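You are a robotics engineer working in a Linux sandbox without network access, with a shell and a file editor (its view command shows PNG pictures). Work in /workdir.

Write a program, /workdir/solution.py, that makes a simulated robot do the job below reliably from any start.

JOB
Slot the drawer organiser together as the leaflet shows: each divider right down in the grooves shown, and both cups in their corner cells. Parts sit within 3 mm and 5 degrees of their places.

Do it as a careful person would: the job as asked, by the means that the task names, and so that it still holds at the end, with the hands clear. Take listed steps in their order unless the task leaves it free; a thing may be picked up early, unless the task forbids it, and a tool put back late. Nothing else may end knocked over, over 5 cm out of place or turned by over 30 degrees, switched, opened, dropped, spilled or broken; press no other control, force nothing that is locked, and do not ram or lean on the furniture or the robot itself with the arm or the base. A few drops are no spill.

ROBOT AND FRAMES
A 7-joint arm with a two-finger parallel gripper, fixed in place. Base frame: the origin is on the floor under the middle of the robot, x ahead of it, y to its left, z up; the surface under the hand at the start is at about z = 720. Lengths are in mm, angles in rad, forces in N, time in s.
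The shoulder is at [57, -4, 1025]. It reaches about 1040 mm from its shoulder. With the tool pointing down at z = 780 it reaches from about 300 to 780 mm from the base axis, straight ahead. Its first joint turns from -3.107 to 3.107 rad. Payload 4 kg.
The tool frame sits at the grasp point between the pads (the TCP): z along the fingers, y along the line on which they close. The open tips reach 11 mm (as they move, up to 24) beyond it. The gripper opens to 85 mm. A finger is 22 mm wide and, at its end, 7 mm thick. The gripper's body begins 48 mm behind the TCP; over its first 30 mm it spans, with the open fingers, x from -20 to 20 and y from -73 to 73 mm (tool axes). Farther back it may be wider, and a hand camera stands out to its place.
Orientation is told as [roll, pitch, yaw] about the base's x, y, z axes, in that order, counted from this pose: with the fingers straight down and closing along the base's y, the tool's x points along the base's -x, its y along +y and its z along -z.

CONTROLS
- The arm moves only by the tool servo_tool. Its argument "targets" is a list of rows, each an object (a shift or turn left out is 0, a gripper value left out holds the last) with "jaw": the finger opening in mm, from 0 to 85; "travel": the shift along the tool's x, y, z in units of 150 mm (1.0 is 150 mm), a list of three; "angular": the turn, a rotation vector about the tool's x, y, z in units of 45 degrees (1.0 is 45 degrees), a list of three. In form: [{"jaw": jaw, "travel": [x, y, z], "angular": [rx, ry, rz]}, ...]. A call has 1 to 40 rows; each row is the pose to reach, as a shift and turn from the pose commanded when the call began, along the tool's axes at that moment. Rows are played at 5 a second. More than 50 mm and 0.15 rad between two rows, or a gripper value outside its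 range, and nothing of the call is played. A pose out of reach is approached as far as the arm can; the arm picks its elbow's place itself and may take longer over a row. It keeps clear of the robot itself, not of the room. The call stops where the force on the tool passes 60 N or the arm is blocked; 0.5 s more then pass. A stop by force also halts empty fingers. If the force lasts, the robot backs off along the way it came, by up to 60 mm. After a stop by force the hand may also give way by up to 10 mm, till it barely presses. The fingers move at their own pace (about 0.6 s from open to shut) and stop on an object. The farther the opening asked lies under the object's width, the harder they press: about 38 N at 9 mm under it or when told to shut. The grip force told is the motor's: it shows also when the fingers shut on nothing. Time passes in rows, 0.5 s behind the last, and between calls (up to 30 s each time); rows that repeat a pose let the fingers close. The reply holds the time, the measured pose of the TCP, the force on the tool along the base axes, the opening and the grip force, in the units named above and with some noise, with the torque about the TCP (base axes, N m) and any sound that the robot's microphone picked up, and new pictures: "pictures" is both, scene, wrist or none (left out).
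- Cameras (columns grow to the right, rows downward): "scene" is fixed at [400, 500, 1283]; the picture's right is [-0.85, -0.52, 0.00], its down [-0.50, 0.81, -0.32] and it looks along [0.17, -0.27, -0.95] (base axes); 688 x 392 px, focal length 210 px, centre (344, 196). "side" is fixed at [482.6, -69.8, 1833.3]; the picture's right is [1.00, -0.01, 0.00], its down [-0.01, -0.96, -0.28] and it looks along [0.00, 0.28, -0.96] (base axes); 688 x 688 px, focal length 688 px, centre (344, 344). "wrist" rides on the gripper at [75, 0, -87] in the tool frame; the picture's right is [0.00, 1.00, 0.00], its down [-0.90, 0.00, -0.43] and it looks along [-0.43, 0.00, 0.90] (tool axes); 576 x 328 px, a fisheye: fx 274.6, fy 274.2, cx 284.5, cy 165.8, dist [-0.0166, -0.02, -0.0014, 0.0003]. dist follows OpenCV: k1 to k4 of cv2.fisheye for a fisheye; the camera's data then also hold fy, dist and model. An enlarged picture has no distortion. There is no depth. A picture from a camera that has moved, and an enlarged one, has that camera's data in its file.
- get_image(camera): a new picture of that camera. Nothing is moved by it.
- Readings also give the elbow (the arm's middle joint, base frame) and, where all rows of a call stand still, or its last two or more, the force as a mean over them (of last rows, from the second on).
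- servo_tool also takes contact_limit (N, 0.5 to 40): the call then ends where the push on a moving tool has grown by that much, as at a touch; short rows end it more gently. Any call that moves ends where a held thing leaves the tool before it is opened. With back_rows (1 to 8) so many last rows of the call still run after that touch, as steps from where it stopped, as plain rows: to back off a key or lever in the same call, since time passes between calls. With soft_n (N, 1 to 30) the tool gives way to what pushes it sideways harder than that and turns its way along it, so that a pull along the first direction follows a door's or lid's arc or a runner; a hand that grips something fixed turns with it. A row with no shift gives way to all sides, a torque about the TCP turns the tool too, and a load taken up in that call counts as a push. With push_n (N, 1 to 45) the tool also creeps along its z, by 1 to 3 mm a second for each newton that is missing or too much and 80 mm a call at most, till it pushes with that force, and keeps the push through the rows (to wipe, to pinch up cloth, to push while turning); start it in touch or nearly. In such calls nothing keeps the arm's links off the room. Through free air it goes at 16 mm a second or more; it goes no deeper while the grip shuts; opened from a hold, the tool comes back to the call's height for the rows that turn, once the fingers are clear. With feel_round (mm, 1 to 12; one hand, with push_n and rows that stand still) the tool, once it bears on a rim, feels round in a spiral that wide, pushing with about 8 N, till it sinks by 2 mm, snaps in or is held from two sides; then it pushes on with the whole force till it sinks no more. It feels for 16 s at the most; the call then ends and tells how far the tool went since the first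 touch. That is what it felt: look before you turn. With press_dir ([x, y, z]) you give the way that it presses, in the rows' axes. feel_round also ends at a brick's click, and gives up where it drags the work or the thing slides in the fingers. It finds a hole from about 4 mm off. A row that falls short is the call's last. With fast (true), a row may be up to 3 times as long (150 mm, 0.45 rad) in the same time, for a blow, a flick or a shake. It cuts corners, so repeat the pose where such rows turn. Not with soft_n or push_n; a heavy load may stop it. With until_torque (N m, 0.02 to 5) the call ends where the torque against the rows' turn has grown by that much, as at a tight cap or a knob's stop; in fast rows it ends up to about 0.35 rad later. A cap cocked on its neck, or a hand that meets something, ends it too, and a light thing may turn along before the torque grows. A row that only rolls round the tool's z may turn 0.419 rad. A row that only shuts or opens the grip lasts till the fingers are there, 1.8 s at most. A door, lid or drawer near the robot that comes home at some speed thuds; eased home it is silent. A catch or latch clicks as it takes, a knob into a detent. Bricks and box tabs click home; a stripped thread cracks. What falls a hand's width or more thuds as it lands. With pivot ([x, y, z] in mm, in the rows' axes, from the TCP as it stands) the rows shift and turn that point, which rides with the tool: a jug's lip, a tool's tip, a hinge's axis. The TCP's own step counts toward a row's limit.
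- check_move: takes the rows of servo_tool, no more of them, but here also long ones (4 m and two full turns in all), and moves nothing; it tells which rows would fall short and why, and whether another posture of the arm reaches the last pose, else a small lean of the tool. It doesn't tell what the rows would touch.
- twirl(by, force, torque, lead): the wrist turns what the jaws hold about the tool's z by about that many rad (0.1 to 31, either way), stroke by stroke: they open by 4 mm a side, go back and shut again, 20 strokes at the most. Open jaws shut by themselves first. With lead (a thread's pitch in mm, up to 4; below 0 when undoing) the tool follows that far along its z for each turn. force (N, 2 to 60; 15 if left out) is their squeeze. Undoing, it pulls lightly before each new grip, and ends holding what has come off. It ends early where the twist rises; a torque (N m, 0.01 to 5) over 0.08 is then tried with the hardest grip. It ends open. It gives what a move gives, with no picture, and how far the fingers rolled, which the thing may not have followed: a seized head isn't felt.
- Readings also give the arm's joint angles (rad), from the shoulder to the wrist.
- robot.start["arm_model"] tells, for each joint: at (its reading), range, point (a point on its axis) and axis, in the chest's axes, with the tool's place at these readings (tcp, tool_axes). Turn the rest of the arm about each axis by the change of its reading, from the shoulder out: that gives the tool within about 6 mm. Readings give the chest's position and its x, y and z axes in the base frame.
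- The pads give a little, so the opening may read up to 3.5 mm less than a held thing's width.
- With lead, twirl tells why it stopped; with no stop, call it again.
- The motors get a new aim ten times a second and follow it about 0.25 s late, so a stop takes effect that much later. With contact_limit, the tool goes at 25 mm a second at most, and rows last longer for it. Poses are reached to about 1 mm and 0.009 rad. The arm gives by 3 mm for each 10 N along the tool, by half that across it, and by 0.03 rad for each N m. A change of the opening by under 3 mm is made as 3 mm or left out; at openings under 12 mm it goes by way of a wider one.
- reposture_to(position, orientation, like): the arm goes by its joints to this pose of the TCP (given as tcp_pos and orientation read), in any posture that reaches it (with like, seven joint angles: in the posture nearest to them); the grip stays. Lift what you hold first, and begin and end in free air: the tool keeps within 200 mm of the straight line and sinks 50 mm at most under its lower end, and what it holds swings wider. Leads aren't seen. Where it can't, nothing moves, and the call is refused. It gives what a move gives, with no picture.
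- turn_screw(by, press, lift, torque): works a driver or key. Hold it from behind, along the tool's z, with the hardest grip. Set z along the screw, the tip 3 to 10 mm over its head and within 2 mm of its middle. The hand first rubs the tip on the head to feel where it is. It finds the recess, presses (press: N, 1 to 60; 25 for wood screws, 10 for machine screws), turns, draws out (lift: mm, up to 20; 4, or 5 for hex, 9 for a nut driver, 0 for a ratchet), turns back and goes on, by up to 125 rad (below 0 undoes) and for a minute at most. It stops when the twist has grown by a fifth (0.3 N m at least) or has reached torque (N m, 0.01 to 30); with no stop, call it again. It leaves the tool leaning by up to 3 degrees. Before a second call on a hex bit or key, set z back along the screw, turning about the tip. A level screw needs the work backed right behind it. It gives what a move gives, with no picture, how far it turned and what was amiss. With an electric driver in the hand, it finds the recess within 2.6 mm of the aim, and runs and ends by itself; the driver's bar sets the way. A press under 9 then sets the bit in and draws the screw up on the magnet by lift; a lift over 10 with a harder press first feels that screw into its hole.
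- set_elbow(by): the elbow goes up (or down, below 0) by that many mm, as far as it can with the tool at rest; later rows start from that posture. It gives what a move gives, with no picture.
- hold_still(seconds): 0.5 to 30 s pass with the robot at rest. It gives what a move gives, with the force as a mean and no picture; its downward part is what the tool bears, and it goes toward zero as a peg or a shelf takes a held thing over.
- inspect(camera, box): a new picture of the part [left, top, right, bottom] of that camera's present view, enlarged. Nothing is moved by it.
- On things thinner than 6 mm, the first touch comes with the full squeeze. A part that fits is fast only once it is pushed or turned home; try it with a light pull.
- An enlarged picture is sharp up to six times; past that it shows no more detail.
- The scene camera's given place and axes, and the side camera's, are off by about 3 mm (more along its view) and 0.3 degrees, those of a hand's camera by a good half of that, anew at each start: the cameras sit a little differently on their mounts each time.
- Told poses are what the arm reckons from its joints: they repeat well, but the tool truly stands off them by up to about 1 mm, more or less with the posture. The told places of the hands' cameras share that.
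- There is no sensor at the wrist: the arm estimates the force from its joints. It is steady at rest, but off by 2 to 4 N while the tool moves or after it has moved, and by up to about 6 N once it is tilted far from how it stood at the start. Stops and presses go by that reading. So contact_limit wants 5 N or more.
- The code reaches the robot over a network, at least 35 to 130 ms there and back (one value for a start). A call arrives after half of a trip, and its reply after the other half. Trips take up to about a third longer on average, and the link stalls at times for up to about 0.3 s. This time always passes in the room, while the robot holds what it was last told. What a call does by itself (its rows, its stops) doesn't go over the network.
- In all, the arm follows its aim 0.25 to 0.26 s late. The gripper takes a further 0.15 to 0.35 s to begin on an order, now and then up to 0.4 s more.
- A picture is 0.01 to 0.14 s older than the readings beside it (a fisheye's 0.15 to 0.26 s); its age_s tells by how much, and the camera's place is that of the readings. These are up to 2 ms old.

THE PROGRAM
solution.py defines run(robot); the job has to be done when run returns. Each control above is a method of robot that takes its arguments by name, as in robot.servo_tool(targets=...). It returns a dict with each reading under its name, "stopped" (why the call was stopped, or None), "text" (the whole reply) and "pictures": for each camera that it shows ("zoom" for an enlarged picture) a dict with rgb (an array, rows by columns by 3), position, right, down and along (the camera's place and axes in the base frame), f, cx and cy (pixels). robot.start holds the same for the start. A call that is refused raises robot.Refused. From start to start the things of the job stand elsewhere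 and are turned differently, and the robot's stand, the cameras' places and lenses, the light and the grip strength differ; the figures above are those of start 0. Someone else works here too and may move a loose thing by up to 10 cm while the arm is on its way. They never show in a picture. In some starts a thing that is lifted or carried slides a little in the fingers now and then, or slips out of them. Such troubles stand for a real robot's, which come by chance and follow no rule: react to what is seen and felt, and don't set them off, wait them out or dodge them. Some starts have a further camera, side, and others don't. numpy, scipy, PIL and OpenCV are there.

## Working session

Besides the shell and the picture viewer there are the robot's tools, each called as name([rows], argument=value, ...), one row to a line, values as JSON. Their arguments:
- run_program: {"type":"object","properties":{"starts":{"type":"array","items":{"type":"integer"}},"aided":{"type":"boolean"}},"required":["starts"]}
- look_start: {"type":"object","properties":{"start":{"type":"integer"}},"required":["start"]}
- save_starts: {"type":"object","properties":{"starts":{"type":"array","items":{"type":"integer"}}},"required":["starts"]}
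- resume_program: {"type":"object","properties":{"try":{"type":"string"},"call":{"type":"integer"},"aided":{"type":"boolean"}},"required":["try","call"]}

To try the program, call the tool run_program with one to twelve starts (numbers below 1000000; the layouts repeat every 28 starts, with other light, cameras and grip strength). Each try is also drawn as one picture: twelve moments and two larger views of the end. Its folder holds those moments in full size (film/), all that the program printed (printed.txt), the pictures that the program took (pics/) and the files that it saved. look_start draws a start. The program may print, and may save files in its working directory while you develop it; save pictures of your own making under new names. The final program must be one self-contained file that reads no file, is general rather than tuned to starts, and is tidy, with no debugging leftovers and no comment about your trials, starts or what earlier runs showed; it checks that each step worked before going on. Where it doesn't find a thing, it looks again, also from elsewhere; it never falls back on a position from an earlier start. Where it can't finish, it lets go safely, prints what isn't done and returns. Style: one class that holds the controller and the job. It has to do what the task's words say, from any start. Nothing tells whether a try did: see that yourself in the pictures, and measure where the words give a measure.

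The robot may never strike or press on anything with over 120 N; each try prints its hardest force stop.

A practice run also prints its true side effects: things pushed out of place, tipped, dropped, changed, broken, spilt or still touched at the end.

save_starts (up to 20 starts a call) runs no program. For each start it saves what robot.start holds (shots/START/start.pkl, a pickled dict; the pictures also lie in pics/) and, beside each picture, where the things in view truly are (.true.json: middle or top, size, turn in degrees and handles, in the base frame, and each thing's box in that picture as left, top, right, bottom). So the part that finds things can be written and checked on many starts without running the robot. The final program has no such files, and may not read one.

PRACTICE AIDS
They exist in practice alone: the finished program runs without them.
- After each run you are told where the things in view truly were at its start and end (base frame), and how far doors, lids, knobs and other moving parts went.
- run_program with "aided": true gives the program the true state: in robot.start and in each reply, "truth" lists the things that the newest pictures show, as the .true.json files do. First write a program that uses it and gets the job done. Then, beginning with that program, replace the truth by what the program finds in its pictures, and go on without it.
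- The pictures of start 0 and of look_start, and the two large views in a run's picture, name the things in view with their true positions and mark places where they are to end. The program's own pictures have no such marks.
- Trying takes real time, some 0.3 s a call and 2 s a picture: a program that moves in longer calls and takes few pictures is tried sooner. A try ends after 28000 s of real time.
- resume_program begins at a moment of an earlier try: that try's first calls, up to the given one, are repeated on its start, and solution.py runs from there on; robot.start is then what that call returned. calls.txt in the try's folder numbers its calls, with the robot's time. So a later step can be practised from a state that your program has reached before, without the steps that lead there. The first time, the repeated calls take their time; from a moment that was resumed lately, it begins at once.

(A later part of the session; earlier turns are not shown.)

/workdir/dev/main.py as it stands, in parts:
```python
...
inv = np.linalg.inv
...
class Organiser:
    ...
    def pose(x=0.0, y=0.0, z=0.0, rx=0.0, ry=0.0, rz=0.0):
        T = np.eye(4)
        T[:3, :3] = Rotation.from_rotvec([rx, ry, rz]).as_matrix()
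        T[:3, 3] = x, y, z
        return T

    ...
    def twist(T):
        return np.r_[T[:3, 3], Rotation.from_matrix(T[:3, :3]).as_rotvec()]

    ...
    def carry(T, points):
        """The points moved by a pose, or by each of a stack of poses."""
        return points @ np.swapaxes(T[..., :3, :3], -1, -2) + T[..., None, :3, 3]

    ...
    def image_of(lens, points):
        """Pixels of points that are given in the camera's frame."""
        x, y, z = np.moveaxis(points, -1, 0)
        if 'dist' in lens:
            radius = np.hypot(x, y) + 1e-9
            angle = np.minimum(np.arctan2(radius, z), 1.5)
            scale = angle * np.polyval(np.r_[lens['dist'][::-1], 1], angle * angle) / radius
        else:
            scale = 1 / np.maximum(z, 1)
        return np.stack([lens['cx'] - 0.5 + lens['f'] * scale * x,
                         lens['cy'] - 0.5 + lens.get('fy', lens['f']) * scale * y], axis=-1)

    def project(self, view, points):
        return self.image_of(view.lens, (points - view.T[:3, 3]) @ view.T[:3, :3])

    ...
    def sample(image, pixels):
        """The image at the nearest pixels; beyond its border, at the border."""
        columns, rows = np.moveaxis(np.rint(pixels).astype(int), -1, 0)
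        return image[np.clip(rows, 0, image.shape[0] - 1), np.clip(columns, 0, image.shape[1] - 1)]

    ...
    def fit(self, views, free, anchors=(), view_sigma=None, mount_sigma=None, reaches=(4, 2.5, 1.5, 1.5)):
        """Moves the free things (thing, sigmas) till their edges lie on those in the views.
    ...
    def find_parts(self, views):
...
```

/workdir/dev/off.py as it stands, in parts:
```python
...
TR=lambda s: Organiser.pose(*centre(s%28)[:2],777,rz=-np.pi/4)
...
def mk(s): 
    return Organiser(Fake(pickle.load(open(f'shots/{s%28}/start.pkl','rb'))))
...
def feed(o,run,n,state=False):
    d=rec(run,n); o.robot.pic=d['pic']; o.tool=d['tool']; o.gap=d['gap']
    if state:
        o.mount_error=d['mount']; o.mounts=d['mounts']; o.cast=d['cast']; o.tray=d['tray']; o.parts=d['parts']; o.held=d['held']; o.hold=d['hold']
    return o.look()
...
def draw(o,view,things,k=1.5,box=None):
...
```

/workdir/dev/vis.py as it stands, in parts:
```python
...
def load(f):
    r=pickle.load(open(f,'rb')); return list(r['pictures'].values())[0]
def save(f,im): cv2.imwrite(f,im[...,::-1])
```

View /workdir/v/a.png

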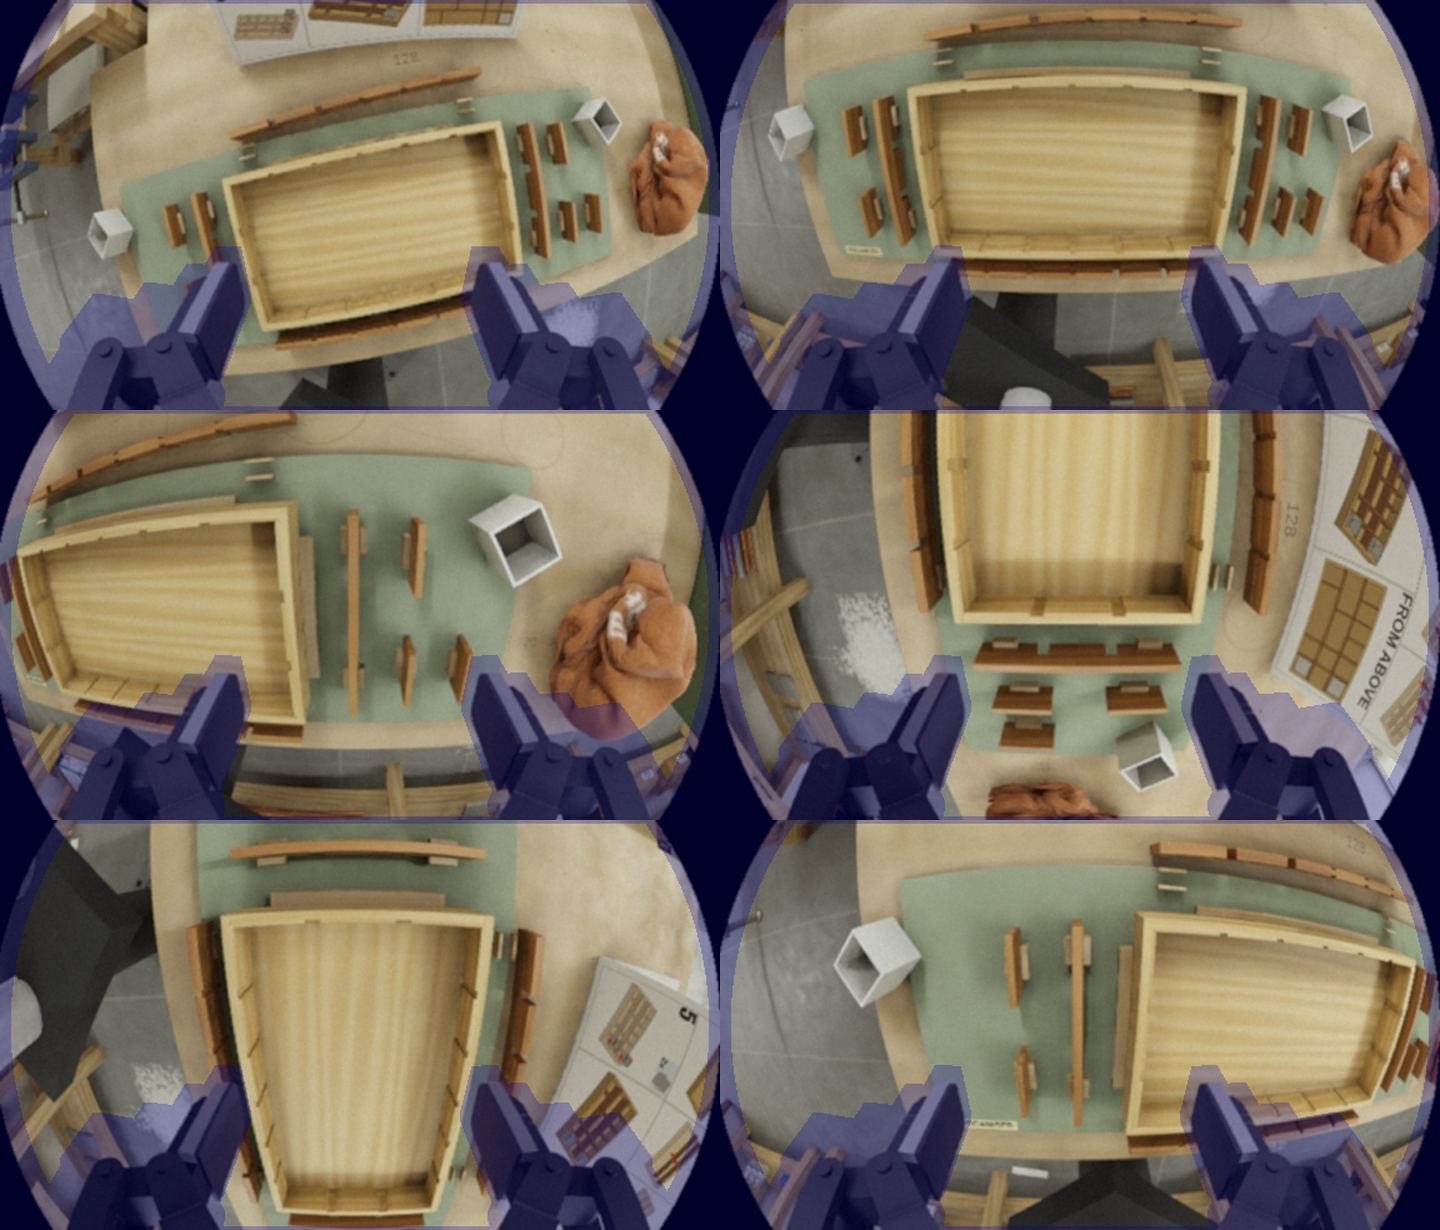

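run_program(starts=[112,118,119,122,123,127,130,132,134,135,137,139], aided=true)

```text
start 112: the program ran to its end; ended at 46 s after 19 calls; force stops 0; side effects: none; picture: runs/009_start112/film.png
truly, at the start (base frame, mm): long divider middle [439.0, 100.0, 752.0], turned -45.0 degrees; cross divider middle [373.0, 356.0, 752.0], turned -45.0 degrees; square cup middle [290.0, 550.0, 752.0], turned -63.0 degrees; long divider middle [629.0, 289.0, 752.0], turned -45.0 degrees; cross divider middle [695.0, 33.0, 752.0], turned -45.0 degrees; square cup middle [867.0, 15.0, 759.0], turned 126.0 degrees; short divider middle [378.0, 435.0, 752.0], turned -45.0 degrees; short divider middle [297.0, 353.0, 752.0], turned -45.0 degrees; short divider middle [774.0, 39.0, 752.0], turned -45.0 degrees; short divider middle [693.0, -43.0, 752.0], turned -45.0 degrees; short divider middle [732.0, -81.0, 752.0], turned -45.0 degrees
truly, at the end (base frame, mm): long divider middle [439.0, 100.0, 752.0], turned -45.0 degrees; cross divider middle [373.0, 356.0, 752.0], turned -45.0 degrees; square cup middle [290.0, 550.0, 752.0], turned -63.0 degrees; long divider middle [629.0, 289.0, 752.0], turned -45.0 degrees; cross divider middle [695.0, 33.0, 752.0], turned -45.0 degrees; square cup middle [867.0, 15.0, 759.0], turned 126.0 degrees; short divider middle [378.0, 435.0, 752.0], turned -45.0 degrees; short divider middle [297.0, 353.0, 752.0], turned -45.0 degrees; short divider middle [774.0, 39.0, 752.0], turned -45.0 degrees; short divider middle [693.0, -43.0, 752.0], turned -45.0 degrees; short divider middle [732.0, -81.0, 752.0], turned -45.0 degrees; bamboo drawer tray middle [534.0, 194.0, 754.0], turned -45.0 degrees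; organiser kit board middle [534.0, 194.0, 732.0], turned -45.0 degrees; organiser leaflet middle [817.0, 370.0, 853.0], turned -46.0 degrees
joints [-0.014, 0.492, 0.698, 1.428, -0.318, 1.335, -2.414]
tray 4 [530.14 195.07 778.16   0.     0.    -0.78] 0.7095058719255484 [0.042, 0.211, 0.066, 1.573, -0.033, 1.016, 0.028]
tray [532.48 194.42 777.07  -0.     0.    -0.79] 0.59 mount [ 0.35 -0.42  1.16  7.25  1.74  1.51] cast [0.02 0.02] [0.778, 0.618, -0.126, 1.354, 0.077, 1.176, -0.124]
l0.64 l0.57 c0.63 c0.77 s0.92 s0.84 s0.88 s0.77 s0.75 c0.74 c0.63 11 66
cup [-429.8 80.9 3.5 | -22.3 2.9 161.45]
cup [366.8 108.3 4.9 | -2.1 4.2 -98.12]

start 118: the program ran to its end; ended at 31 s after 15 calls; force stops 0; side effects: none; picture: runs/009_start118/film.png
truly, at the start (base frame, mm): long divider middle [474.0, 135.0, 752.0], turned -45.0 degrees; cross divider middle [408.0, 391.0, 752.0], turned -45.0 degrees; square cup middle [355.0, 554.0, 759.0], turned 26.0 degrees; long divider middle [664.0, 324.0, 752.0], turned -45.0 degrees; cross divider middle [730.0, 68.0, 752.0], turned -45.0 degrees; square cup middle [933.0, -4.0, 752.0], turned 126.0 degrees; short divider middle [414.0, 470.0, 752.0], turned -45.0 degrees; short divider middle [332.0, 389.0, 752.0], turned -45.0 degrees; short divider middle [810.0, 74.0, 752.0], turned -45.0 degrees; short divider middle [728.0, -7.0, 752.0], turned -45.0 degrees; short divider middle [767.0, -46.0, 752.0], turned -45.0 degrees; bamboo drawer tray middle [569.0, 230.0, 754.0], turned -45.0 degrees; organiser kit board middle [569.0, 230.0, 732.0], turned -45.0 degrees
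truly, at the end (base frame, mm): long divider middle [474.0, 135.0, 752.0], turned -45.0 degrees; cross divider middle [408.0, 391.0, 752.0], turned -45.0 degrees; square cup middle [355.0, 554.0, 759.0], turned 26.0 degrees; long divider middle [664.0, 324.0, 752.0], turned -45.0 degrees; cross divider middle [730.0, 68.0, 752.0], turned -45.0 degrees; square cup middle [933.0, -4.0, 752.0], turned 126.0 degrees; short divider middle [414.0, 470.0, 752.0], turned -45.0 degrees; short divider middle [332.0, 389.0, 752.0], turned -45.0 degrees; short divider middle [810.0, 74.0, 752.0], turned -45.0 degrees; short divider middle [728.0, -7.0, 752.0], turned -45.0 degrees; short divider middle [767.0, -46.0, 752.0], turned -45.0 degrees; bamboo drawer tray middle [569.0, 230.0, 754.0], turned -45.0 degrees; organiser kit board middle [569.0, 230.0, 732.0], turned -45.0 degrees; organiser leaflet middle [764.0, 474.0, 853.0], turned -36.0 degrees
joints [-0.379, 0.36, -1.028, 1.506, 0.307, 1.449, 2.484]
tray 2 [567.73 229.19 777.45  -0.    -0.    -0.79] 0.6414012738853503 [0.171, 0.25, -0.428, 1.546, 0.175, 1.021, -0.192]
tray [569.44 229.88 776.99  -0.     0.    -0.78] 0.77 mount [ 2.31 -0.51 -0.37  5.12 -5.61 -5.13] cast [ 0.01 -0.  ] [0.677, 0.768, -0.344, 1.11, 0.244, 1.307, -0.211]
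l0.72 l0.65 c0.82 c0.89 s0.85 s0.78 s0.90 s0.80 s0.80 c0.72 c0.72 11 47
cup [-381.2 77.8 9.5 | 0.2 0.1 -108.25]
cup [432.8 90.8 -0.8 | -12.8 16.2 -97.87]

start 119: the program ran to its end; ended at 31 s after 15 calls; force stops 0; side effects: none; picture: runs/009_start119/film.png
truly, at the start (base frame, mm): long divider middle [404.0, 276.0, 752.0], turned -45.0 degrees; cross divider middle [337.0, 532.0, 752.0], turned -45.0 degrees; square cup middle [264.0, 683.0, 759.0], turned 98.0 degrees; long divider middle [593.0, 466.0, 752.0], turned -45.0 degrees; cross divider middle [660.0, 210.0, 752.0], turned -45.0 degrees; square cup middle [879.0, 161.0, 753.0], turned 151.0 degrees; short divider middle [343.0, 612.0, 752.0], turned -45.0 degrees; short divider middle [262.0, 530.0, 752.0], turned -45.0 degrees; short divider middle [739.0, 216.0, 752.0], turned -45.0 degrees; short divider middle [658.0, 134.0, 752.0], turned -45.0 degrees; short divider middle [697.0, 95.0, 752.0], turned -45.0 degrees; bamboo drawer tray middle [499.0, 371.0, 754.0], turned -45.0 degrees; organiser kit board middle [499.0, 371.0, 732.0], turned -45.0 degrees
truly, at the end (base frame, mm): long divider middle [404.0, 276.0, 752.0], turned -45.0 degrees; cross divider middle [337.0, 532.0, 752.0], turned -45.0 degrees; square cup middle [264.0, 683.0, 759.0], turned 98.0 degrees; long divider middle [593.0, 466.0, 752.0], turned -45.0 degrees; cross divider middle [660.0, 210.0, 752.0], turned -45.0 degrees; square cup middle [879.0, 161.0, 753.0], turned 151.0 degrees; short divider middle [343.0, 612.0, 752.0], turned -45.0 degrees; short divider middle [262.0, 530.0, 752.0], turned -45.0 degrees; short divider middle [739.0, 216.0, 752.0], turned -45.0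 degrees; short divider middle [658.0, 134.0, 752.0], turned -45.0 degrees; short divider middle [697.0, 95.0, 752.0], turned -45.0 degrees; bamboo drawer tray middle [499.0, 371.0, 754.0], turned -45.0 degrees; organiser kit board middle [499.0, 371.0, 732.0], turned -45.0 degrees; organiser leaflet middle [705.0, 574.0, 853.0], turned -36.0 degrees
joints [1.038, 0.29, -0.065, 1.447, 0.019, 1.407, 2.039]
tray 2 [497.26 373.08 777.46  -0.     0.    -0.79] 0.6902335456475583 [1.08, 0.246, 0.377, 1.539, -0.087, 1.025, -0.005]
tray [498.59 371.4  776.99  -0.     0.    -0.79] 0.78 mount [ 2.21  0.61  0.11  2.1   0.85 -2.36] cast [-0.04  0.06] [1.164, 0.974, 0.342, 0.66, -0.286, 1.541, -0.168]
l0.79 l0.66 c0.81 c0.86 s0.90 s0.80 s0.92 s0.85 s0.78 c0.75 c0.79 11 45
cup [-385.9 55.0 9.7 | -0.1 0.0 52.55]
cup [428.5 122.3 -0.3 | 15.0 18.2 104.09]

start 122: the program ran to its end; ended at 30 s after 15 calls; force stops 0; side effects: none; picture: runs/009_start122/film.png
truly, at the start (base frame, mm): long divider middle [368.0, 241.0, 752.0], turned -45.0 degrees; cross divider middle [302.0, 497.0, 752.0], turned -45.0 degrees; square cup middle [245.0, 711.0, 747.0], turned -131.0 degrees; long divider middle [558.0, 431.0, 752.0], turned -45.0 degrees; cross divider middle [624.0, 175.0, 752.0], turned -45.0 degrees; square cup middle [750.0, 134.0, 759.0], turned -45.0 degrees; short divider middle [308.0, 576.0, 752.0], turned -45.0 degrees; short divider middle [226.0, 495.0, 752.0], turned -45.0 degrees; short divider middle [704.0, 180.0, 752.0], turned -45.0 degrees; short divider middle [622.0, 99.0, 752.0], turned -45.0 degrees; short divider middle [661.0, 60.0, 752.0], turned -45.0 degrees; bamboo drawer tray middle [463.0, 336.0, 754.0], turned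 -45.0 degrees; organiser kit board middle [463.0, 336.0, 732.0], turned -45.0 degrees
truly, at the end (base frame, mm): long divider middle [368.0, 241.0, 752.0], turned -45.0 degrees; cross divider middle [302.0, 497.0, 752.0], turned -45.0 degrees; square cup middle [245.0, 711.0, 747.0], turned -131.0 degrees; long divider middle [558.0, 431.0, 752.0], turned -45.0 degrees; cross divider middle [624.0, 175.0, 752.0], turned -45.0 degrees; square cup middle [750.0, 134.0, 759.0], turned -45.0 degrees; short divider middle [308.0, 576.0, 752.0], turned -45.0 degrees; short divider middle [226.0, 495.0, 752.0], turned -45.0 degrees; short divider middle [704.0, 180.0, 752.0], turned -45.0 degrees; short divider middle [622.0, 99.0, 752.0], turned -45.0 degrees; short divider middle [661.0, 60.0, 752.0], turned -45.0 degrees; bamboo drawer tray middle [463.0, 336.0, 754.0], turned -45.0 degrees; organiser kit board middle [463.0, 336.0, 732.0], turned -45.0 degrees; organiser leaflet middle [690.0, 567.0, 853.0], turned -38.0 degrees
joints [-0.384, 0.44, -1.059, 1.625, 0.393, 1.311, 2.405]
tray 2 [462.41 337.12 775.6   -0.    -0.    -0.78] 0.6456463195691203 [0.421, 0.288, -0.515, 1.51, 0.236, 1.044, -0.265]
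tray [463.07 336.64 776.92  -0.     0.    -0.78] 0.79 mount [ 0.89 -0.63 -1.77  0.32 -2.07 -1.35] cast [ 0.   -0.01] [0.927, 0.848, -0.394, 0.97, 0.295, 1.377, -0.461]
l0.79 l0.68 c0.85 c0.90 s0.90 s0.79 s0.95 s0.83 s0.82 c0.71 10 34
short [335.0 -55.2 -5.2 | 0.0 -0.1 90.33]
cup [-420.0 111.0 -2.1 | -1.2 3.1 -177.20]

start 123: the program ran to its end; ended at 33 s after 15 calls; force stops 0; side effects: none; picture: runs/009_start123/film.png
truly, at the start (base frame, mm): long divider middle [475.0, 206.0, 752.0], turned -45.0 degrees; cross divider middle [408.0, 462.0, 752.0], turned -45.0 degrees; square cup middle [399.0, 639.0, 759.0], turned -40.0 degrees; long divider middle [664.0, 395.0, 752.0], turned -45.0 degrees; cross divider middle [730.0, 139.0, 752.0], turned -45.0 degrees; square cup middle [940.0, 80.0, 753.0], turned 141.0 degrees; short divider middle [414.0, 541.0, 752.0], turned -45.0 degrees; short divider middle [332.0, 460.0, 752.0], turned -45.0 degrees; short divider middle [810.0, 145.0, 752.0], turned -45.0 degrees; short divider middle [728.0, 63.0, 752.0], turned -45.0 degrees; short divider middle [767.0, 25.0, 752.0], turned -45.0 degrees
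truly, at the end (base frame, mm): long divider middle [475.0, 206.0, 752.0], turned -45.0 degrees; cross divider middle [408.0, 462.0, 752.0], turned -45.0 degrees; square cup middle [399.0, 639.0, 759.0], turned -40.0 degrees; long divider middle [664.0, 395.0, 752.0], turned -45.0 degrees; cross divider middle [730.0, 139.0, 752.0], turned -45.0 degrees; square cup middle [940.0, 80.0, 753.0], turned 141.0 degrees; short divider middle [414.0, 541.0, 752.0], turned -45.0 degrees; short divider middle [332.0, 460.0, 752.0], turned -45.0 degrees; short divider middle [810.0, 145.0, 752.0], turned -45.0 degrees; short divider middle [728.0, 63.0, 752.0], turned -45.0 degrees; short divider middle [767.0, 25.0, 752.0], turned -45.0 degrees; bamboo drawer tray middle [569.0, 300.0, 754.0], turned -45.0 degrees; organiser kit board middle [569.0, 300.0, 732.0], turned -45.0 degrees; organiser leaflet middle [741.0, 559.0, 853.0], turned -42.0 degrees
joints [-0.023, 0.236, 0.445, 1.566, -0.103, 1.363, -2.663]
tray 2 [568.9  299.16 774.85   0.    -0.    -0.78] 0.7470736745467065 [-0.19, 0.209, -0.045, 1.573, 0.002, 1.011, 0.019]
tray [569.4  300.29 777.13  -0.    -0.    -0.78] 0.82 mount [ 1.16  1.47  2.82  1.62 -2.4   2.26] cast [-0.    0.01] [0.841, 0.897, -0.19, 0.827, 0.145, 1.429, -0.19]
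l0.70 l0.67 c0.79 c0.81 s0.90 s0.89 s0.91 s0.83 s0.77 c0.82 c0.95 11 46
cup [427.8 107.5 0.4 | -14.9 13.6 -83.66]
cup [-360.0 118.8 9.2 | 0.1 0.7 -85.19]

start 127: the program ran to its end; ended at 30 s after 15 calls; force stops 0; side effects: none; picture: runs/009_start127/film.png
truly, at the start (base frame, mm): long divider middle [475.0, 206.0, 752.0], turned -45.0 degrees; cross divider middle [408.0, 462.0, 752.0], turned -45.0 degrees; square cup middle [353.0, 607.0, 759.0], turned -132.0 degrees; long divider middle [664.0, 395.0, 752.0], turned -45.0 degrees; cross divider middle [730.0, 139.0, 752.0], turned -45.0 degrees; square cup middle [934.0, 78.0, 754.0], turned 173.0 degrees; short divider middle [414.0, 541.0, 752.0], turned -45.0 degrees; short divider middle [332.0, 460.0, 752.0], turned -45.0 degrees; short divider middle [810.0, 145.0, 752.0], turned -45.0 degrees; short divider middle [728.0, 63.0, 752.0], turned -45.0 degrees; short divider middle [767.0, 25.0, 752.0], turned -45.0 degrees; bamboo drawer tray middle [569.0, 300.0, 754.0], turned -45.0 degrees; organiser kit board middle [569.0, 300.0, 732.0], turned -45.0 degrees
truly, at the end (base frame, mm): long divider middle [475.0, 206.0, 752.0], turned -45.0 degrees; cross divider middle [408.0, 462.0, 752.0], turned -45.0 degrees; square cup middle [353.0, 607.0, 759.0], turned -132.0 degrees; long divider middle [664.0, 395.0, 752.0], turned -45.0 degrees; cross divider middle [730.0, 139.0, 752.0], turned -45.0 degrees; square cup middle [934.0, 78.0, 754.0], turned 173.0 degrees; short divider middle [414.0, 541.0, 752.0], turned -45.0 degrees; short divider middle [332.0, 460.0, 752.0], turned -45.0 degrees; short divider middle [810.0, 145.0, 752.0], turned -45.0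 degrees; short divider middle [728.0, 63.0, 752.0], turned -45.0 degrees; short divider middle [767.0, 25.0, 752.0], turned -45.0 degrees; bamboo drawer tray middle [569.0, 300.0, 754.0], turned -45.0 degrees; organiser kit board middle [569.0, 300.0, 732.0], turned -45.0 degrees; organiser leaflet middle [837.0, 482.0, 853.0], turned -60.0 degrees
joints [0.939, 0.281, -0.026, 1.511, 0.007, 1.349, 2.176]
tray 2 [567.56 300.66 781.74  -0.     0.    -0.78] 0.6435244161358811 [0.984, 0.239, 0.478, 1.555, -0.131, 1.028, 0.054]
tray [569.07 300.44 777.23  -0.     0.    -0.79] 0.75 mount [ 2.04 -0.33  4.31  5.13 -2.15  0.18] cast [-0.2  0.1] [1.07, 0.901, 0.431, 0.826, -0.333, 1.473, 0.03]
l0.65 l0.62 c0.79 c0.80 s0.84 s0.81 s0.91 s0.82 s0.79 c0.83 c0.51 11 54
cup [-369.9 63.7 9.4 | -0.0 0.4 -86.47]
cup [371.3 -221.8 1.8 | 33.6 21.1 -62.65]

start 130: the program ran to its end; ended at 31 s after 15 calls; force stops 0; side effects: none; picture: runs/009_start130/film.png
truly, at the start (base frame, mm): long divider middle [475.0, 206.0, 752.0], turned -45.0 degrees; cross divider middle [408.0, 462.0, 752.0], turned -45.0 degrees; square cup middle [364.0, 604.0, 759.0], turned 80.0 degrees; long divider middle [664.0, 395.0, 752.0], turned -45.0 degrees; cross divider middle [730.0, 139.0, 752.0], turned -45.0 degrees; square cup middle [856.0, 99.0, 759.0], turned -45.0 degrees; short divider middle [414.0, 541.0, 752.0], turned -45.0 degrees; short divider middle [332.0, 460.0, 752.0], turned -45.0 degrees; short divider middle [810.0, 145.0, 752.0], turned -45.0 degrees; short divider middle [728.0, 63.0, 752.0], turned -45.0 degrees; short divider middle [767.0, 25.0, 752.0], turned -45.0 degrees; bamboo drawer tray middle [569.0, 300.0, 754.0], turned -45.0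 degrees; organiser kit board middle [569.0, 300.0, 732.0], turned -45.0 degrees
truly, at the end (base frame, mm): long divider middle [475.0, 206.0, 752.0], turned -45.0 degrees; cross divider middle [408.0, 462.0, 752.0], turned -45.0 degrees; square cup middle [364.0, 604.0, 759.0], turned 80.0 degrees; long divider middle [664.0, 395.0, 752.0], turned -45.0 degrees; cross divider middle [730.0, 139.0, 752.0], turned -45.0 degrees; square cup middle [856.0, 99.0, 759.0], turned -45.0 degrees; short divider middle [414.0, 541.0, 752.0], turned -45.0 degrees; short divider middle [332.0, 460.0, 752.0], turned -45.0 degrees; short divider middle [810.0, 145.0, 752.0], turned -45.0 degrees; short divider middle [728.0, 63.0, 752.0], turned -45.0 degrees; short divider middle [767.0, 25.0, 752.0], turned -45.0 degrees; bamboo drawer tray middle [569.0, 300.0, 754.0], turned -45.0 degrees; organiser kit board middle [569.0, 300.0, 732.0], turned -45.0 degrees; organiser leaflet middle [761.0, 585.0, 853.0], turned -37.0 degrees
joints [0.038, 0.29, -0.604, 1.517, 0.166, 1.388, 2.489]
tray 2 [569.28 300.08 778.7    0.     0.    -0.79] 0.697452229299363 [0.466, 0.241, -0.183, 1.534, 0.087, 1.028, -0.129]
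tray [569.12 300.69 777.1   -0.     0.    -0.79] 0.8 mount [-0.71 -0.62  1.33 -0.92  0.61 -0.95] cast [-0.03  0.01] [0.876, 0.894, -0.096, 0.813, 0.073, 1.442, -0.161]
l0.69 l0.71 c0.83 c0.83 s0.90 s0.85 s0.88 s0.80 s0.84 c0.88 c0.52 11 42
cup [-359.7 69.8 9.8 | -0.3 0.0 35.48]
cup [380.2 -234.9 -8.9 | 34.7 19.2 -59.05]

start 132: the program ran to its end; ended at 46 s after 19 calls; force stops 0; side effects: none; picture: runs/009_start132/film.png
truly, at the start (base frame, mm): long divider middle [404.0, 206.0, 752.0], turned -45.0 degrees; cross divider middle [337.0, 462.0, 752.0], turned -45.0 degrees; square cup middle [335.0, 626.0, 759.0], turned -22.0 degrees; long divider middle [593.0, 395.0, 752.0], turned -45.0 degrees; cross divider middle [660.0, 139.0, 752.0], turned -45.0 degrees; square cup middle [796.0, 83.0, 759.0], turned 48.0 degrees; short divider middle [343.0, 541.0, 752.0], turned -45.0 degrees; short divider middle [262.0, 460.0, 752.0], turned -45.0 degrees; short divider middle [739.0, 145.0, 752.0], turned -45.0 degrees; short divider middle [658.0, 63.0, 752.0], turned -45.0 degrees; short divider middle [697.0, 25.0, 752.0], turned -45.0 degrees; bamboo drawer tray middle [499.0, 300.0, 754.0], turned -45.0 degrees; organiser kit board middle [499.0, 300.0, 732.0], turned -45.0 degrees
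truly, at the end (base frame, mm): long divider middle [404.0, 206.0, 752.0], turned -45.0 degrees; cross divider middle [337.0, 462.0, 752.0], turned -45.0 degrees; square cup middle [335.0, 626.0, 759.0], turned -22.0 degrees; long divider middle [593.0, 395.0, 752.0], turned -45.0 degrees; cross divider middle [660.0, 139.0, 752.0], turned -45.0 degrees; square cup middle [796.0, 83.0, 759.0], turned 48.0 degrees; short divider middle [343.0, 541.0, 752.0], turned -45.0 degrees; short divider middle [262.0, 460.0, 752.0], turned -45.0 degrees; short divider middle [739.0, 145.0, 752.0], turned -45.0 degrees; short divider middle [658.0, 63.0, 752.0], turned -45.0 degrees; short divider middle [697.0, 25.0, 752.0], turned -45.0 degrees; bamboo drawer tray middle [499.0, 300.0, 754.0], turned -45.0 degrees; organiser kit board middle [499.0, 300.0, 732.0], turned -45.0 degrees; organiser leaflet middle [744.0, 504.0, 853.0], turned -40.0 degrees
joints [1.011, 0.284, -0.014, 1.496, 0.002, 1.361, 2.115]
tray 4 [501.04 303.59 781.52  -0.     0.    -0.78] 0.7961340206185566 [0.578, 0.243, 0.749, 1.588, -0.243, 1.04, 0.22]
tray [498.37 301.81 777.13  -0.     0.    -0.78] 0.8 mount [ 0.96  1.21  2.96 -3.23  2.1   1.6 ] cast [-0.05  0.08] [1.204, 0.799, 0.452, 1.037, -0.328, 1.374, -0.019]
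l0.80 l0.70 c0.91 c0.86 s0.90 s0.84 s0.89 s0.79 s0.81 c0.87 10 73
short [334.8 -54.9 -5.5 | -0.0 -0.1 90.42]
cup [-346.5 114.7 9.5 | -0.2 -0.1 112.69]

start 134: the program ran to its end; ended at 30 s after 15 calls; force stops 0; side effects: none; picture: runs/009_start134/film.png
truly, at the start (base frame, mm): long divider middle [404.0, 276.0, 752.0], turned -45.0 degrees; cross divider middle [337.0, 532.0, 752.0], turned -45.0 degrees; square cup middle [307.0, 669.0, 759.0], turned 76.0 degrees; long divider middle [616.0, 491.0, 740.0], turned 137.0 degrees; cross divider middle [660.0, 210.0, 752.0], turned -45.0 degrees; square cup middle [865.0, 147.0, 753.0], turned 38.0 degrees; short divider middle [343.0, 612.0, 752.0], turned -45.0 degrees; short divider middle [262.0, 530.0, 752.0], turned -45.0 degrees; short divider middle [739.0, 216.0, 752.0], turned -45.0 degrees; short divider middle [658.0, 134.0, 752.0], turned -45.0 degrees; short divider middle [697.0, 95.0, 752.0], turned -45.0 degrees; bamboo drawer tray middle [499.0, 371.0, 754.0], turned -45.0 degrees; organiser kit board middle [499.0, 371.0, 732.0], turned -45.0 degrees
truly, at the end (base frame, mm): long divider middle [404.0, 276.0, 752.0], turned -45.0 degrees; cross divider middle [337.0, 532.0, 752.0], turned -45.0 degrees; square cup middle [307.0, 669.0, 759.0], turned 76.0 degrees; long divider middle [616.0, 491.0, 740.0], turned 137.0 degrees; cross divider middle [660.0, 210.0, 752.0], turned -45.0 degrees; square cup middle [865.0, 147.0, 753.0], turned 38.0 degrees; short divider middle [343.0, 612.0, 752.0], turned -45.0 degrees; short divider middle [262.0, 530.0, 752.0], turned -45.0 degrees; short divider middle [739.0, 216.0, 752.0], turned -45.0 degrees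; short divider middle [658.0, 134.0, 752.0], turned -45.0 degrees; short divider middle [697.0, 95.0, 752.0], turned -45.0 degrees; bamboo drawer tray middle [499.0, 371.0, 754.0], turned -45.0 degrees; organiser kit board middle [499.0, 371.0, 732.0], turned -45.0 degrees; organiser leaflet middle [743.0, 595.0, 853.0], turned -53.0 degrees
joints [0.955, 0.279, -0.024, 1.497, 0.009, 1.363, 2.162]
tray 2 [501.86 373.31 780.9   -0.    -0.    -0.79] 0.5955414012738853 [1.129, 0.253, 0.435, 1.534, -0.115, 1.033, 0.023]
tray [499.79 371.34 777.1   -0.     0.    -0.79] 0.68 mount [ 1.92  2.34  2.78  2.7  -5.14 -1.27] cast [-0.06  0.04] [1.168, 0.974, 0.37, 0.653, -0.304, 1.546, -0.161]
l0.56 c0.80 c0.77 s0.87 s0.75 s0.81 s0.74 s0.77 l0.60 c0.73 c0.79 11 51
cup [428.6 99.8 -1.2 | 17.2 14.2 82.87]
cup [-345.2 74.7 10.3 | 0.6 0.5 -59.29]

start 135: the program ran to its end; ended at 38 s after 17 calls; force stops 0; side effects: none; picture: runs/009_start135/film.png
truly, at the start (base frame, mm): long divider middle [404.0, 135.0, 752.0], turned -45.0 degrees; cross divider middle [337.0, 391.0, 752.0], turned -45.0 degrees; square cup middle [300.0, 563.0, 759.0], turned -111.0 degrees; long divider middle [593.0, 324.0, 752.0], turned -45.0 degrees; cross divider middle [660.0, 68.0, 752.0], turned -45.0 degrees; square cup middle [872.0, 9.0, 752.0], turned 41.0 degrees; short divider middle [343.0, 470.0, 752.0], turned -45.0 degrees; short divider middle [262.0, 389.0, 752.0], turned -45.0 degrees; short divider middle [739.0, 74.0, 752.0], turned -45.0 degrees; short divider middle [658.0, -7.0, 752.0], turned -45.0 degrees; short divider middle [696.0, -46.0, 752.0], turned -45.0 degrees
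truly, at the end (base frame, mm): long divider middle [404.0, 135.0, 752.0], turned -45.0 degrees; cross divider middle [337.0, 391.0, 752.0], turned -45.0 degrees; square cup middle [300.0, 563.0, 759.0], turned -111.0 degrees; long divider middle [593.0, 324.0, 752.0], turned -45.0 degrees; cross divider middle [660.0, 68.0, 752.0], turned -45.0 degrees; square cup middle [872.0, 9.0, 752.0], turned 41.0 degrees; short divider middle [343.0, 470.0, 752.0], turned -45.0 degrees; short divider middle [262.0, 389.0, 752.0], turned -45.0 degrees; short divider middle [739.0, 74.0, 752.0], turned -45.0 degrees; short divider middle [658.0, -7.0, 752.0], turned -45.0 degrees; short divider middle [696.0, -46.0, 752.0], turned -45.0 degrees; bamboo drawer tray middle [499.0, 230.0, 754.0], turned -45.0 degrees; organiser kit board middle [499.0, 230.0, 732.0], turned -45.0 degrees; organiser leaflet middle [716.0, 465.0, 853.0], turned -60.0 degrees
joints [0.199, 0.44, 0.789, 1.459, -0.314, 1.372, -2.538]
tray 3 [497.95 231.62 779.05  -0.     0.    -0.79] 0.5878152198170051 [0.524, 0.227, -0.061, 1.548, 0.051, 1.016, -0.105]
tray [498.62 230.11 777.07  -0.     0.    -0.78] 0.76 mount [ 1.91 -0.12  1.23  0.95 -1.27 -3.24] cast [ 0.01 -0.03] [0.895, 0.634, -0.08, 1.318, 0.056, 1.19, -0.197]
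l0.77 l0.64 c0.88 c0.87 s0.86 s0.76 s0.90 s0.81 s0.83 c0.78 c0.86 11 52
cup [430.1 107.6 -0.3 | 14.0 13.0 84.25]
cup [-376.3 94.6 9.6 | -0.2 -0.4 24.17]

start 137: the program ran to its end; ended at 31 s after 15 calls; force stops 0; side effects: none; picture: runs/009_start137/film.png
truly, at the start (base frame, mm): long divider middle [439.0, 170.0, 752.0], turned -45.0 degrees; cross divider middle [373.0, 426.0, 752.0], turned -45.0 degrees; square cup middle [376.0, 584.0, 759.0], turned -61.0 degrees; long divider middle [629.0, 360.0, 752.0], turned -45.0 degrees; cross divider middle [695.0, 104.0, 752.0], turned -45.0 degrees; square cup middle [860.0, 71.0, 759.0], turned 28.0 degrees; short divider middle [378.0, 506.0, 752.0], turned -45.0 degrees; short divider middle [297.0, 424.0, 752.0], turned -45.0 degrees; short divider middle [774.0, 109.0, 752.0], turned -45.0 degrees; short divider middle [693.0, 28.0, 752.0], turned -45.0 degrees; short divider middle [732.0, -11.0, 752.0], turned -45.0 degrees; bamboo drawer tray middle [534.0, 265.0, 754.0], turned -45.0 degrees; organiser kit board middle [534.0, 265.0, 732.0], turned -45.0 degrees
truly, at the end (base frame, mm): long divider middle [439.0, 170.0, 752.0], turned -45.0 degrees; cross divider middle [373.0, 426.0, 752.0], turned -45.0 degrees; square cup middle [376.0, 584.0, 759.0], turned -61.0 degrees; long divider middle [629.0, 360.0, 752.0], turned -45.0 degrees; cross divider middle [695.0, 104.0, 752.0], turned -45.0 degrees; square cup middle [860.0, 71.0, 759.0], turned 28.0 degrees; short divider middle [378.0, 506.0, 752.0], turned -45.0 degrees; short divider middle [297.0, 424.0, 752.0], turned -45.0 degrees; short divider middle [774.0, 109.0, 752.0], turned -45.0 degrees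; short divider middle [693.0, 28.0, 752.0], turned -45.0 degrees; short divider middle [732.0, -11.0, 752.0], turned -45.0 degrees; bamboo drawer tray middle [534.0, 265.0, 754.0], turned -45.0 degrees; organiser kit board middle [534.0, 265.0, 732.0], turned -45.0 degrees; organiser leaflet middle [722.0, 501.0, 853.0], turned -44.0 degrees
joints [-0.279, 0.354, -0.775, 1.655, 0.26, 1.239, 2.592]
tray 2 [535.48 264.73 777.47  -0.    -0.    -0.79] 0.7359287054409006 [0.26, 0.237, -0.272, 1.546, 0.115, 1.025, -0.141]
tray [534.51 265.25 776.99  -0.    -0.    -0.78] 0.79 mount [-0.79  0.25  0.02  1.37 -1.67 -1.8 ] cast [-0.08  0.05] [0.81, 0.77, -0.234, 1.086, 0.168, 1.309, -0.236]
l0.76 l0.73 c0.89 c0.91 s0.91 s0.91 s0.93 s0.87 s0.86 c0.88 c0.91 11 39
cup [368.7 92.7 9.1 | 0.4 -0.3 73.23]
cup [-337.5 113.7 8.4 | 0.3 -0.4 163.76]

start 139: the program ran to its end; ended at 30 s after 15 calls; force stops 0; side effects: none; picture: runs/009_start139/film.png
truly, at the start (base frame, mm): long divider middle [368.0, 241.0, 752.0], turned -45.0 degrees; cross divider middle [302.0, 497.0, 752.0], turned -45.0 degrees; square cup middle [248.0, 658.0, 759.0], turned -3.0 degrees; long divider middle [558.0, 431.0, 752.0], turned -45.0 degrees; cross divider middle [624.0, 175.0, 752.0], turned -45.0 degrees; square cup middle [785.0, 158.0, 759.0], turned 25.0 degrees; short divider middle [308.0, 576.0, 752.0], turned -45.0 degrees; short divider middle [226.0, 495.0, 752.0], turned -45.0 degrees; short divider middle [704.0, 180.0, 752.0], turned -45.0 degrees; short divider middle [622.0, 99.0, 752.0], turned -45.0 degrees; short divider middle [661.0, 60.0, 752.0], turned -45.0 degrees; bamboo drawer tray middle [463.0, 336.0, 754.0], turned -45.0 degrees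; organiser kit board middle [463.0, 336.0, 732.0], turned -45.0 degrees; organiser leaflet middle [688.0, 525.0, 853.0], turned -40.0 degrees
truly, at the end (base frame, mm): long divider middle [368.0, 241.0, 752.0], turned -45.0 degrees; cross divider middle [302.0, 497.0, 752.0], turned -45.0 degrees; square cup middle [248.0, 658.0, 759.0], turned -3.0 degrees; long divider middle [558.0, 431.0, 752.0], turned -45.0 degrees; cross divider middle [624.0, 175.0, 752.0], turned -45.0 degrees; square cup middle [785.0, 158.0, 759.0], turned 25.0 degrees; short divider middle [308.0, 576.0, 752.0], turned -45.0 degrees; short divider middle [226.0, 495.0, 752.0], turned -45.0 degrees; short divider middle [704.0, 180.0, 752.0], turned -45.0 degrees; short divider middle [622.0, 99.0, 752.0], turned -45.0 degrees; short divider middle [661.0, 60.0, 752.0], turned -45.0 degrees; bamboo drawer tray middle [463.0, 336.0, 754.0], turned -45.0 degrees; organiser kit board middle [463.0, 336.0, 732.0], turned -45.0 degrees; organiser leaflet middle [688.0, 525.0, 853.0], turned -40.0 degrees
joints [0.3, 0.506, -0.389, 1.393, 0.192, 1.279, 2.44]
tray 2 [463.95 336.06 779.23  -0.    -0.    -0.79] 0.5954079358002675 [0.761, 0.241, 0.017, 1.531, 0.031, 1.025, -0.099]
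tray [463.44 335.75 777.08  -0.     0.    -0.79] 0.77 mount [ 1.    1.02  1.86  3.86 -3.02 -3.18] cast [-0.01  0.02] [1.108, 0.808, 0.052, 0.974, -0.037, 1.361, -0.278]
l0.74 l0.63 c0.78 c0.89 s0.87 s0.68 s0.93 s0.83 s0.82 c0.83 c0.83 11 45
cup [-379.8 75.0 9.6 | 0.1 -0.1 42.26]
cup [353.6 101.7 9.1 | 0.6 -0.8 159.92]
```

```bash
cd /workdir
cat > dev/t4.py <<'EOF'
from off import *
import json
RUNS=sorted(glob.glob('runs/00[89]_start*'))
def truecups(s):
    th={}
    for c in ['scene','wrist','side']:
        try: t=json.load(open(f'shots/{s%28}/pics/000_{c}.true.json'))['things']
        except Exception: continue
        for x in t:
            if 'cup' in x['name']: th[tuple(x['centre'])]=x
    return list(th.values())
def surveyed(run,off=None):
    s=int(run.split('start')[1]); run=run[5:]; o=mk(s); n=len(glob.glob(f'runs/{run}/v*.pkl'))
    vs=[feed(o,run,i) for i in range(n-4,n+1)]
    o.tray=Record(kind='tray',T=TR(s)@o.pose(1,1))
    o.fit(vs, [(o.tray, (9, 9, 0.5, 1e-5, 1e-5, 0.05))], view_sigma=o.VIEW_SIGMA, mount_sigma=(2, 2, 2, 0.004, 0.004, 0.004), reaches=(6, 4, 2.5, 1.5, 1.5, 1.5))
    bare = o.carry(o.tray.T, np.array([(side * x, y, o.BOARD_TOP) for side in (-1, 1) for x in range(260, 380, 10) for y in (-125, -115, -5, 5, 115)]))
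    tints = []
    for view in vs:
        pixels = o.project(view, bare); tints += list(o.sample(view.tint, pixels)[o.sample(view.usable, pixels) > 0])
    o.cast = np.median(tints, axis=0) - o.BOARD_TINT
    return s,o,vs
if __name__=='__main__':
  M=[]
  for run in RUNS:
    s,o,vs=surveyed(run); k=[1,1,1,1e3,1e3,1e3]
    M.append(np.r_[o.twist(o.mount_error)*k,(o.twist(inv(TR(s))@o.tray.T)*k)[[0,1,2,5]],o.tray.quality])
    print(s,M[-1],np.std([o.twist(o.pose())*0+o.twist(inv(v.told@o.mount_error)@v.T)*k for v in vs],0))
  print(np.mean(M,0),np.std(M,0))
EOF
sed -i "s/lens\['cx'\] - 0.5 + /lens['cx'] + /; s/lens\['cy'\] - 0.5 + /lens['cy'] + /" dev/main.py; python dev/t4.py
```

```text
1 [ 0.62  0.66  0.81 -0.48 -2.36 -1.21  0.46  1.06  0.03  0.25  0.79] [0.18 0.21 0.29 0.71 0.63 0.26]
9 [ 0.23 -1.63  3.26 -1.26 -2.2  -0.37  0.39  0.41  0.23  0.49  0.73] [0.06 0.28 0.19 0.84 0.42 0.31]
112 [-0.36 -0.24  1.35  3.3   3.59  2.07  1.66 -1.75  0.03 -0.37  0.64] [2.6  0.23 0.21 1.04 2.46 0.56]
118 [ 0.7   0.83  0.17  3.51 -3.1  -3.67  1.62 -1.18 -0.12 -0.81  0.69] [2.34 0.19 0.31 0.9  1.92 0.55]
119 [ 0.75  1.94  0.67  0.43  2.6  -1.53  1.45 -1.28 -0.07 -0.74  0.73] [2.5  0.12 0.32 1.61 2.24 0.86]
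122 [-0.66  0.82 -1.23 -1.19 -0.13 -0.61  0.97 -1.02 -0.11  0.9   0.74] [2.54 0.21 0.28 1.01 2.4  0.47]
123 [ 1.17  1.53  2.82 -0.06 -0.61  2.58  0.31 -0.05  0.13  1.55  0.82] [0.27 0.17 0.2  0.63 0.72 0.5 ]
127 [ 2.02 -0.27  4.31  3.48 -0.29  0.48 -0.04 -0.17  0.23 -0.98  0.75] [0.21 0.22 0.32 0.84 0.42 0.43]
130 [-0.73 -0.57  1.32 -2.58  2.46 -0.58 -0.18  0.03  0.09 -0.51  0.8 ] [0.17 0.3  0.28 1.21 0.1  0.58]
132 [-1.43  3.06  3.28 -3.88  6.95  3.95  0.71 -0.74  0.07  1.03  0.71] [2.95 0.31 0.57 1.49 1.4  0.66]
134 [ 1.88  2.4   2.76  1.01 -3.35 -0.99  0.82  0.94  0.1  -0.33  0.68] [0.17 0.16 0.46 1.41 0.74 0.78]
135 [ 1.9  -0.07  1.22 -0.75  0.5  -2.85 -0.13  0.26  0.07  0.35  0.76] [0.08 0.18 0.14 1.   0.42 0.3 ]
137 [-0.81  0.32  0.02 -0.26  0.19 -1.4   0.4   0.49 -0.01  0.2   0.79] [0.12 0.16 0.29 0.44 0.6  0.41]
139 [ 1.    1.06  1.84  2.16 -1.25 -2.74  0.29  0.1   0.07 -1.61  0.77] [0.09 0.53 0.62 1.   0.65 0.89]
[ 0.45  0.7   1.61  0.24  0.22 -0.49  0.62 -0.21  0.05 -0.04  0.74] [1.07 1.21 1.47 2.17 2.76 2.07 0.59 0.83 0.1  0.84 0.05]
```

```bash
cd /workdir && cat > dev/t5.py <<'EOF'
from t4 import *
s,o,vs=surveyed('runs/009_start122'); k=[1,1,1,1e3,1e3,1e3]
for v in vs: print(o.twist(inv(v.told@o.mount_error)@v.T)*k)
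a=[draw(o,v,[o.tray],2.5,(100,0,460,220)) for v in vs[2:4]]
s,o,vs=surveyed('runs/009_start112')
o.find_parts(vs); cups=[p for p in o.parts if p.kind=='cup']
b=[]
for v,c in ((vs[1],0),(vs[4],1)):
    p=sorted(cups,key=lambda p:p.T[1,3])[c]; x,y=o.project(v,p.T[:3,3]).astype(int); b.append(draw(o,v,[p],7.5,(x-60,y-40,x+60,y+40)))
save('v/a.png',np.vstack([np.hstack(a),np.hstack(b)]))
EOF
python dev/t5.py
```

```text
[ 1.74  0.2  -0.09  1.22  2.84  0.84]
[ 2.81  0.06 -0.23  0.38  1.26 -0.32]
[-0.09  0.23  0.51 -0.67  0.01  0.08]
[ 0.08 -0.36 -0.08 -1.65  0.25 -0.15]
[-4.61 -0.04 -0.26  0.55 -4.38 -0.53]
```

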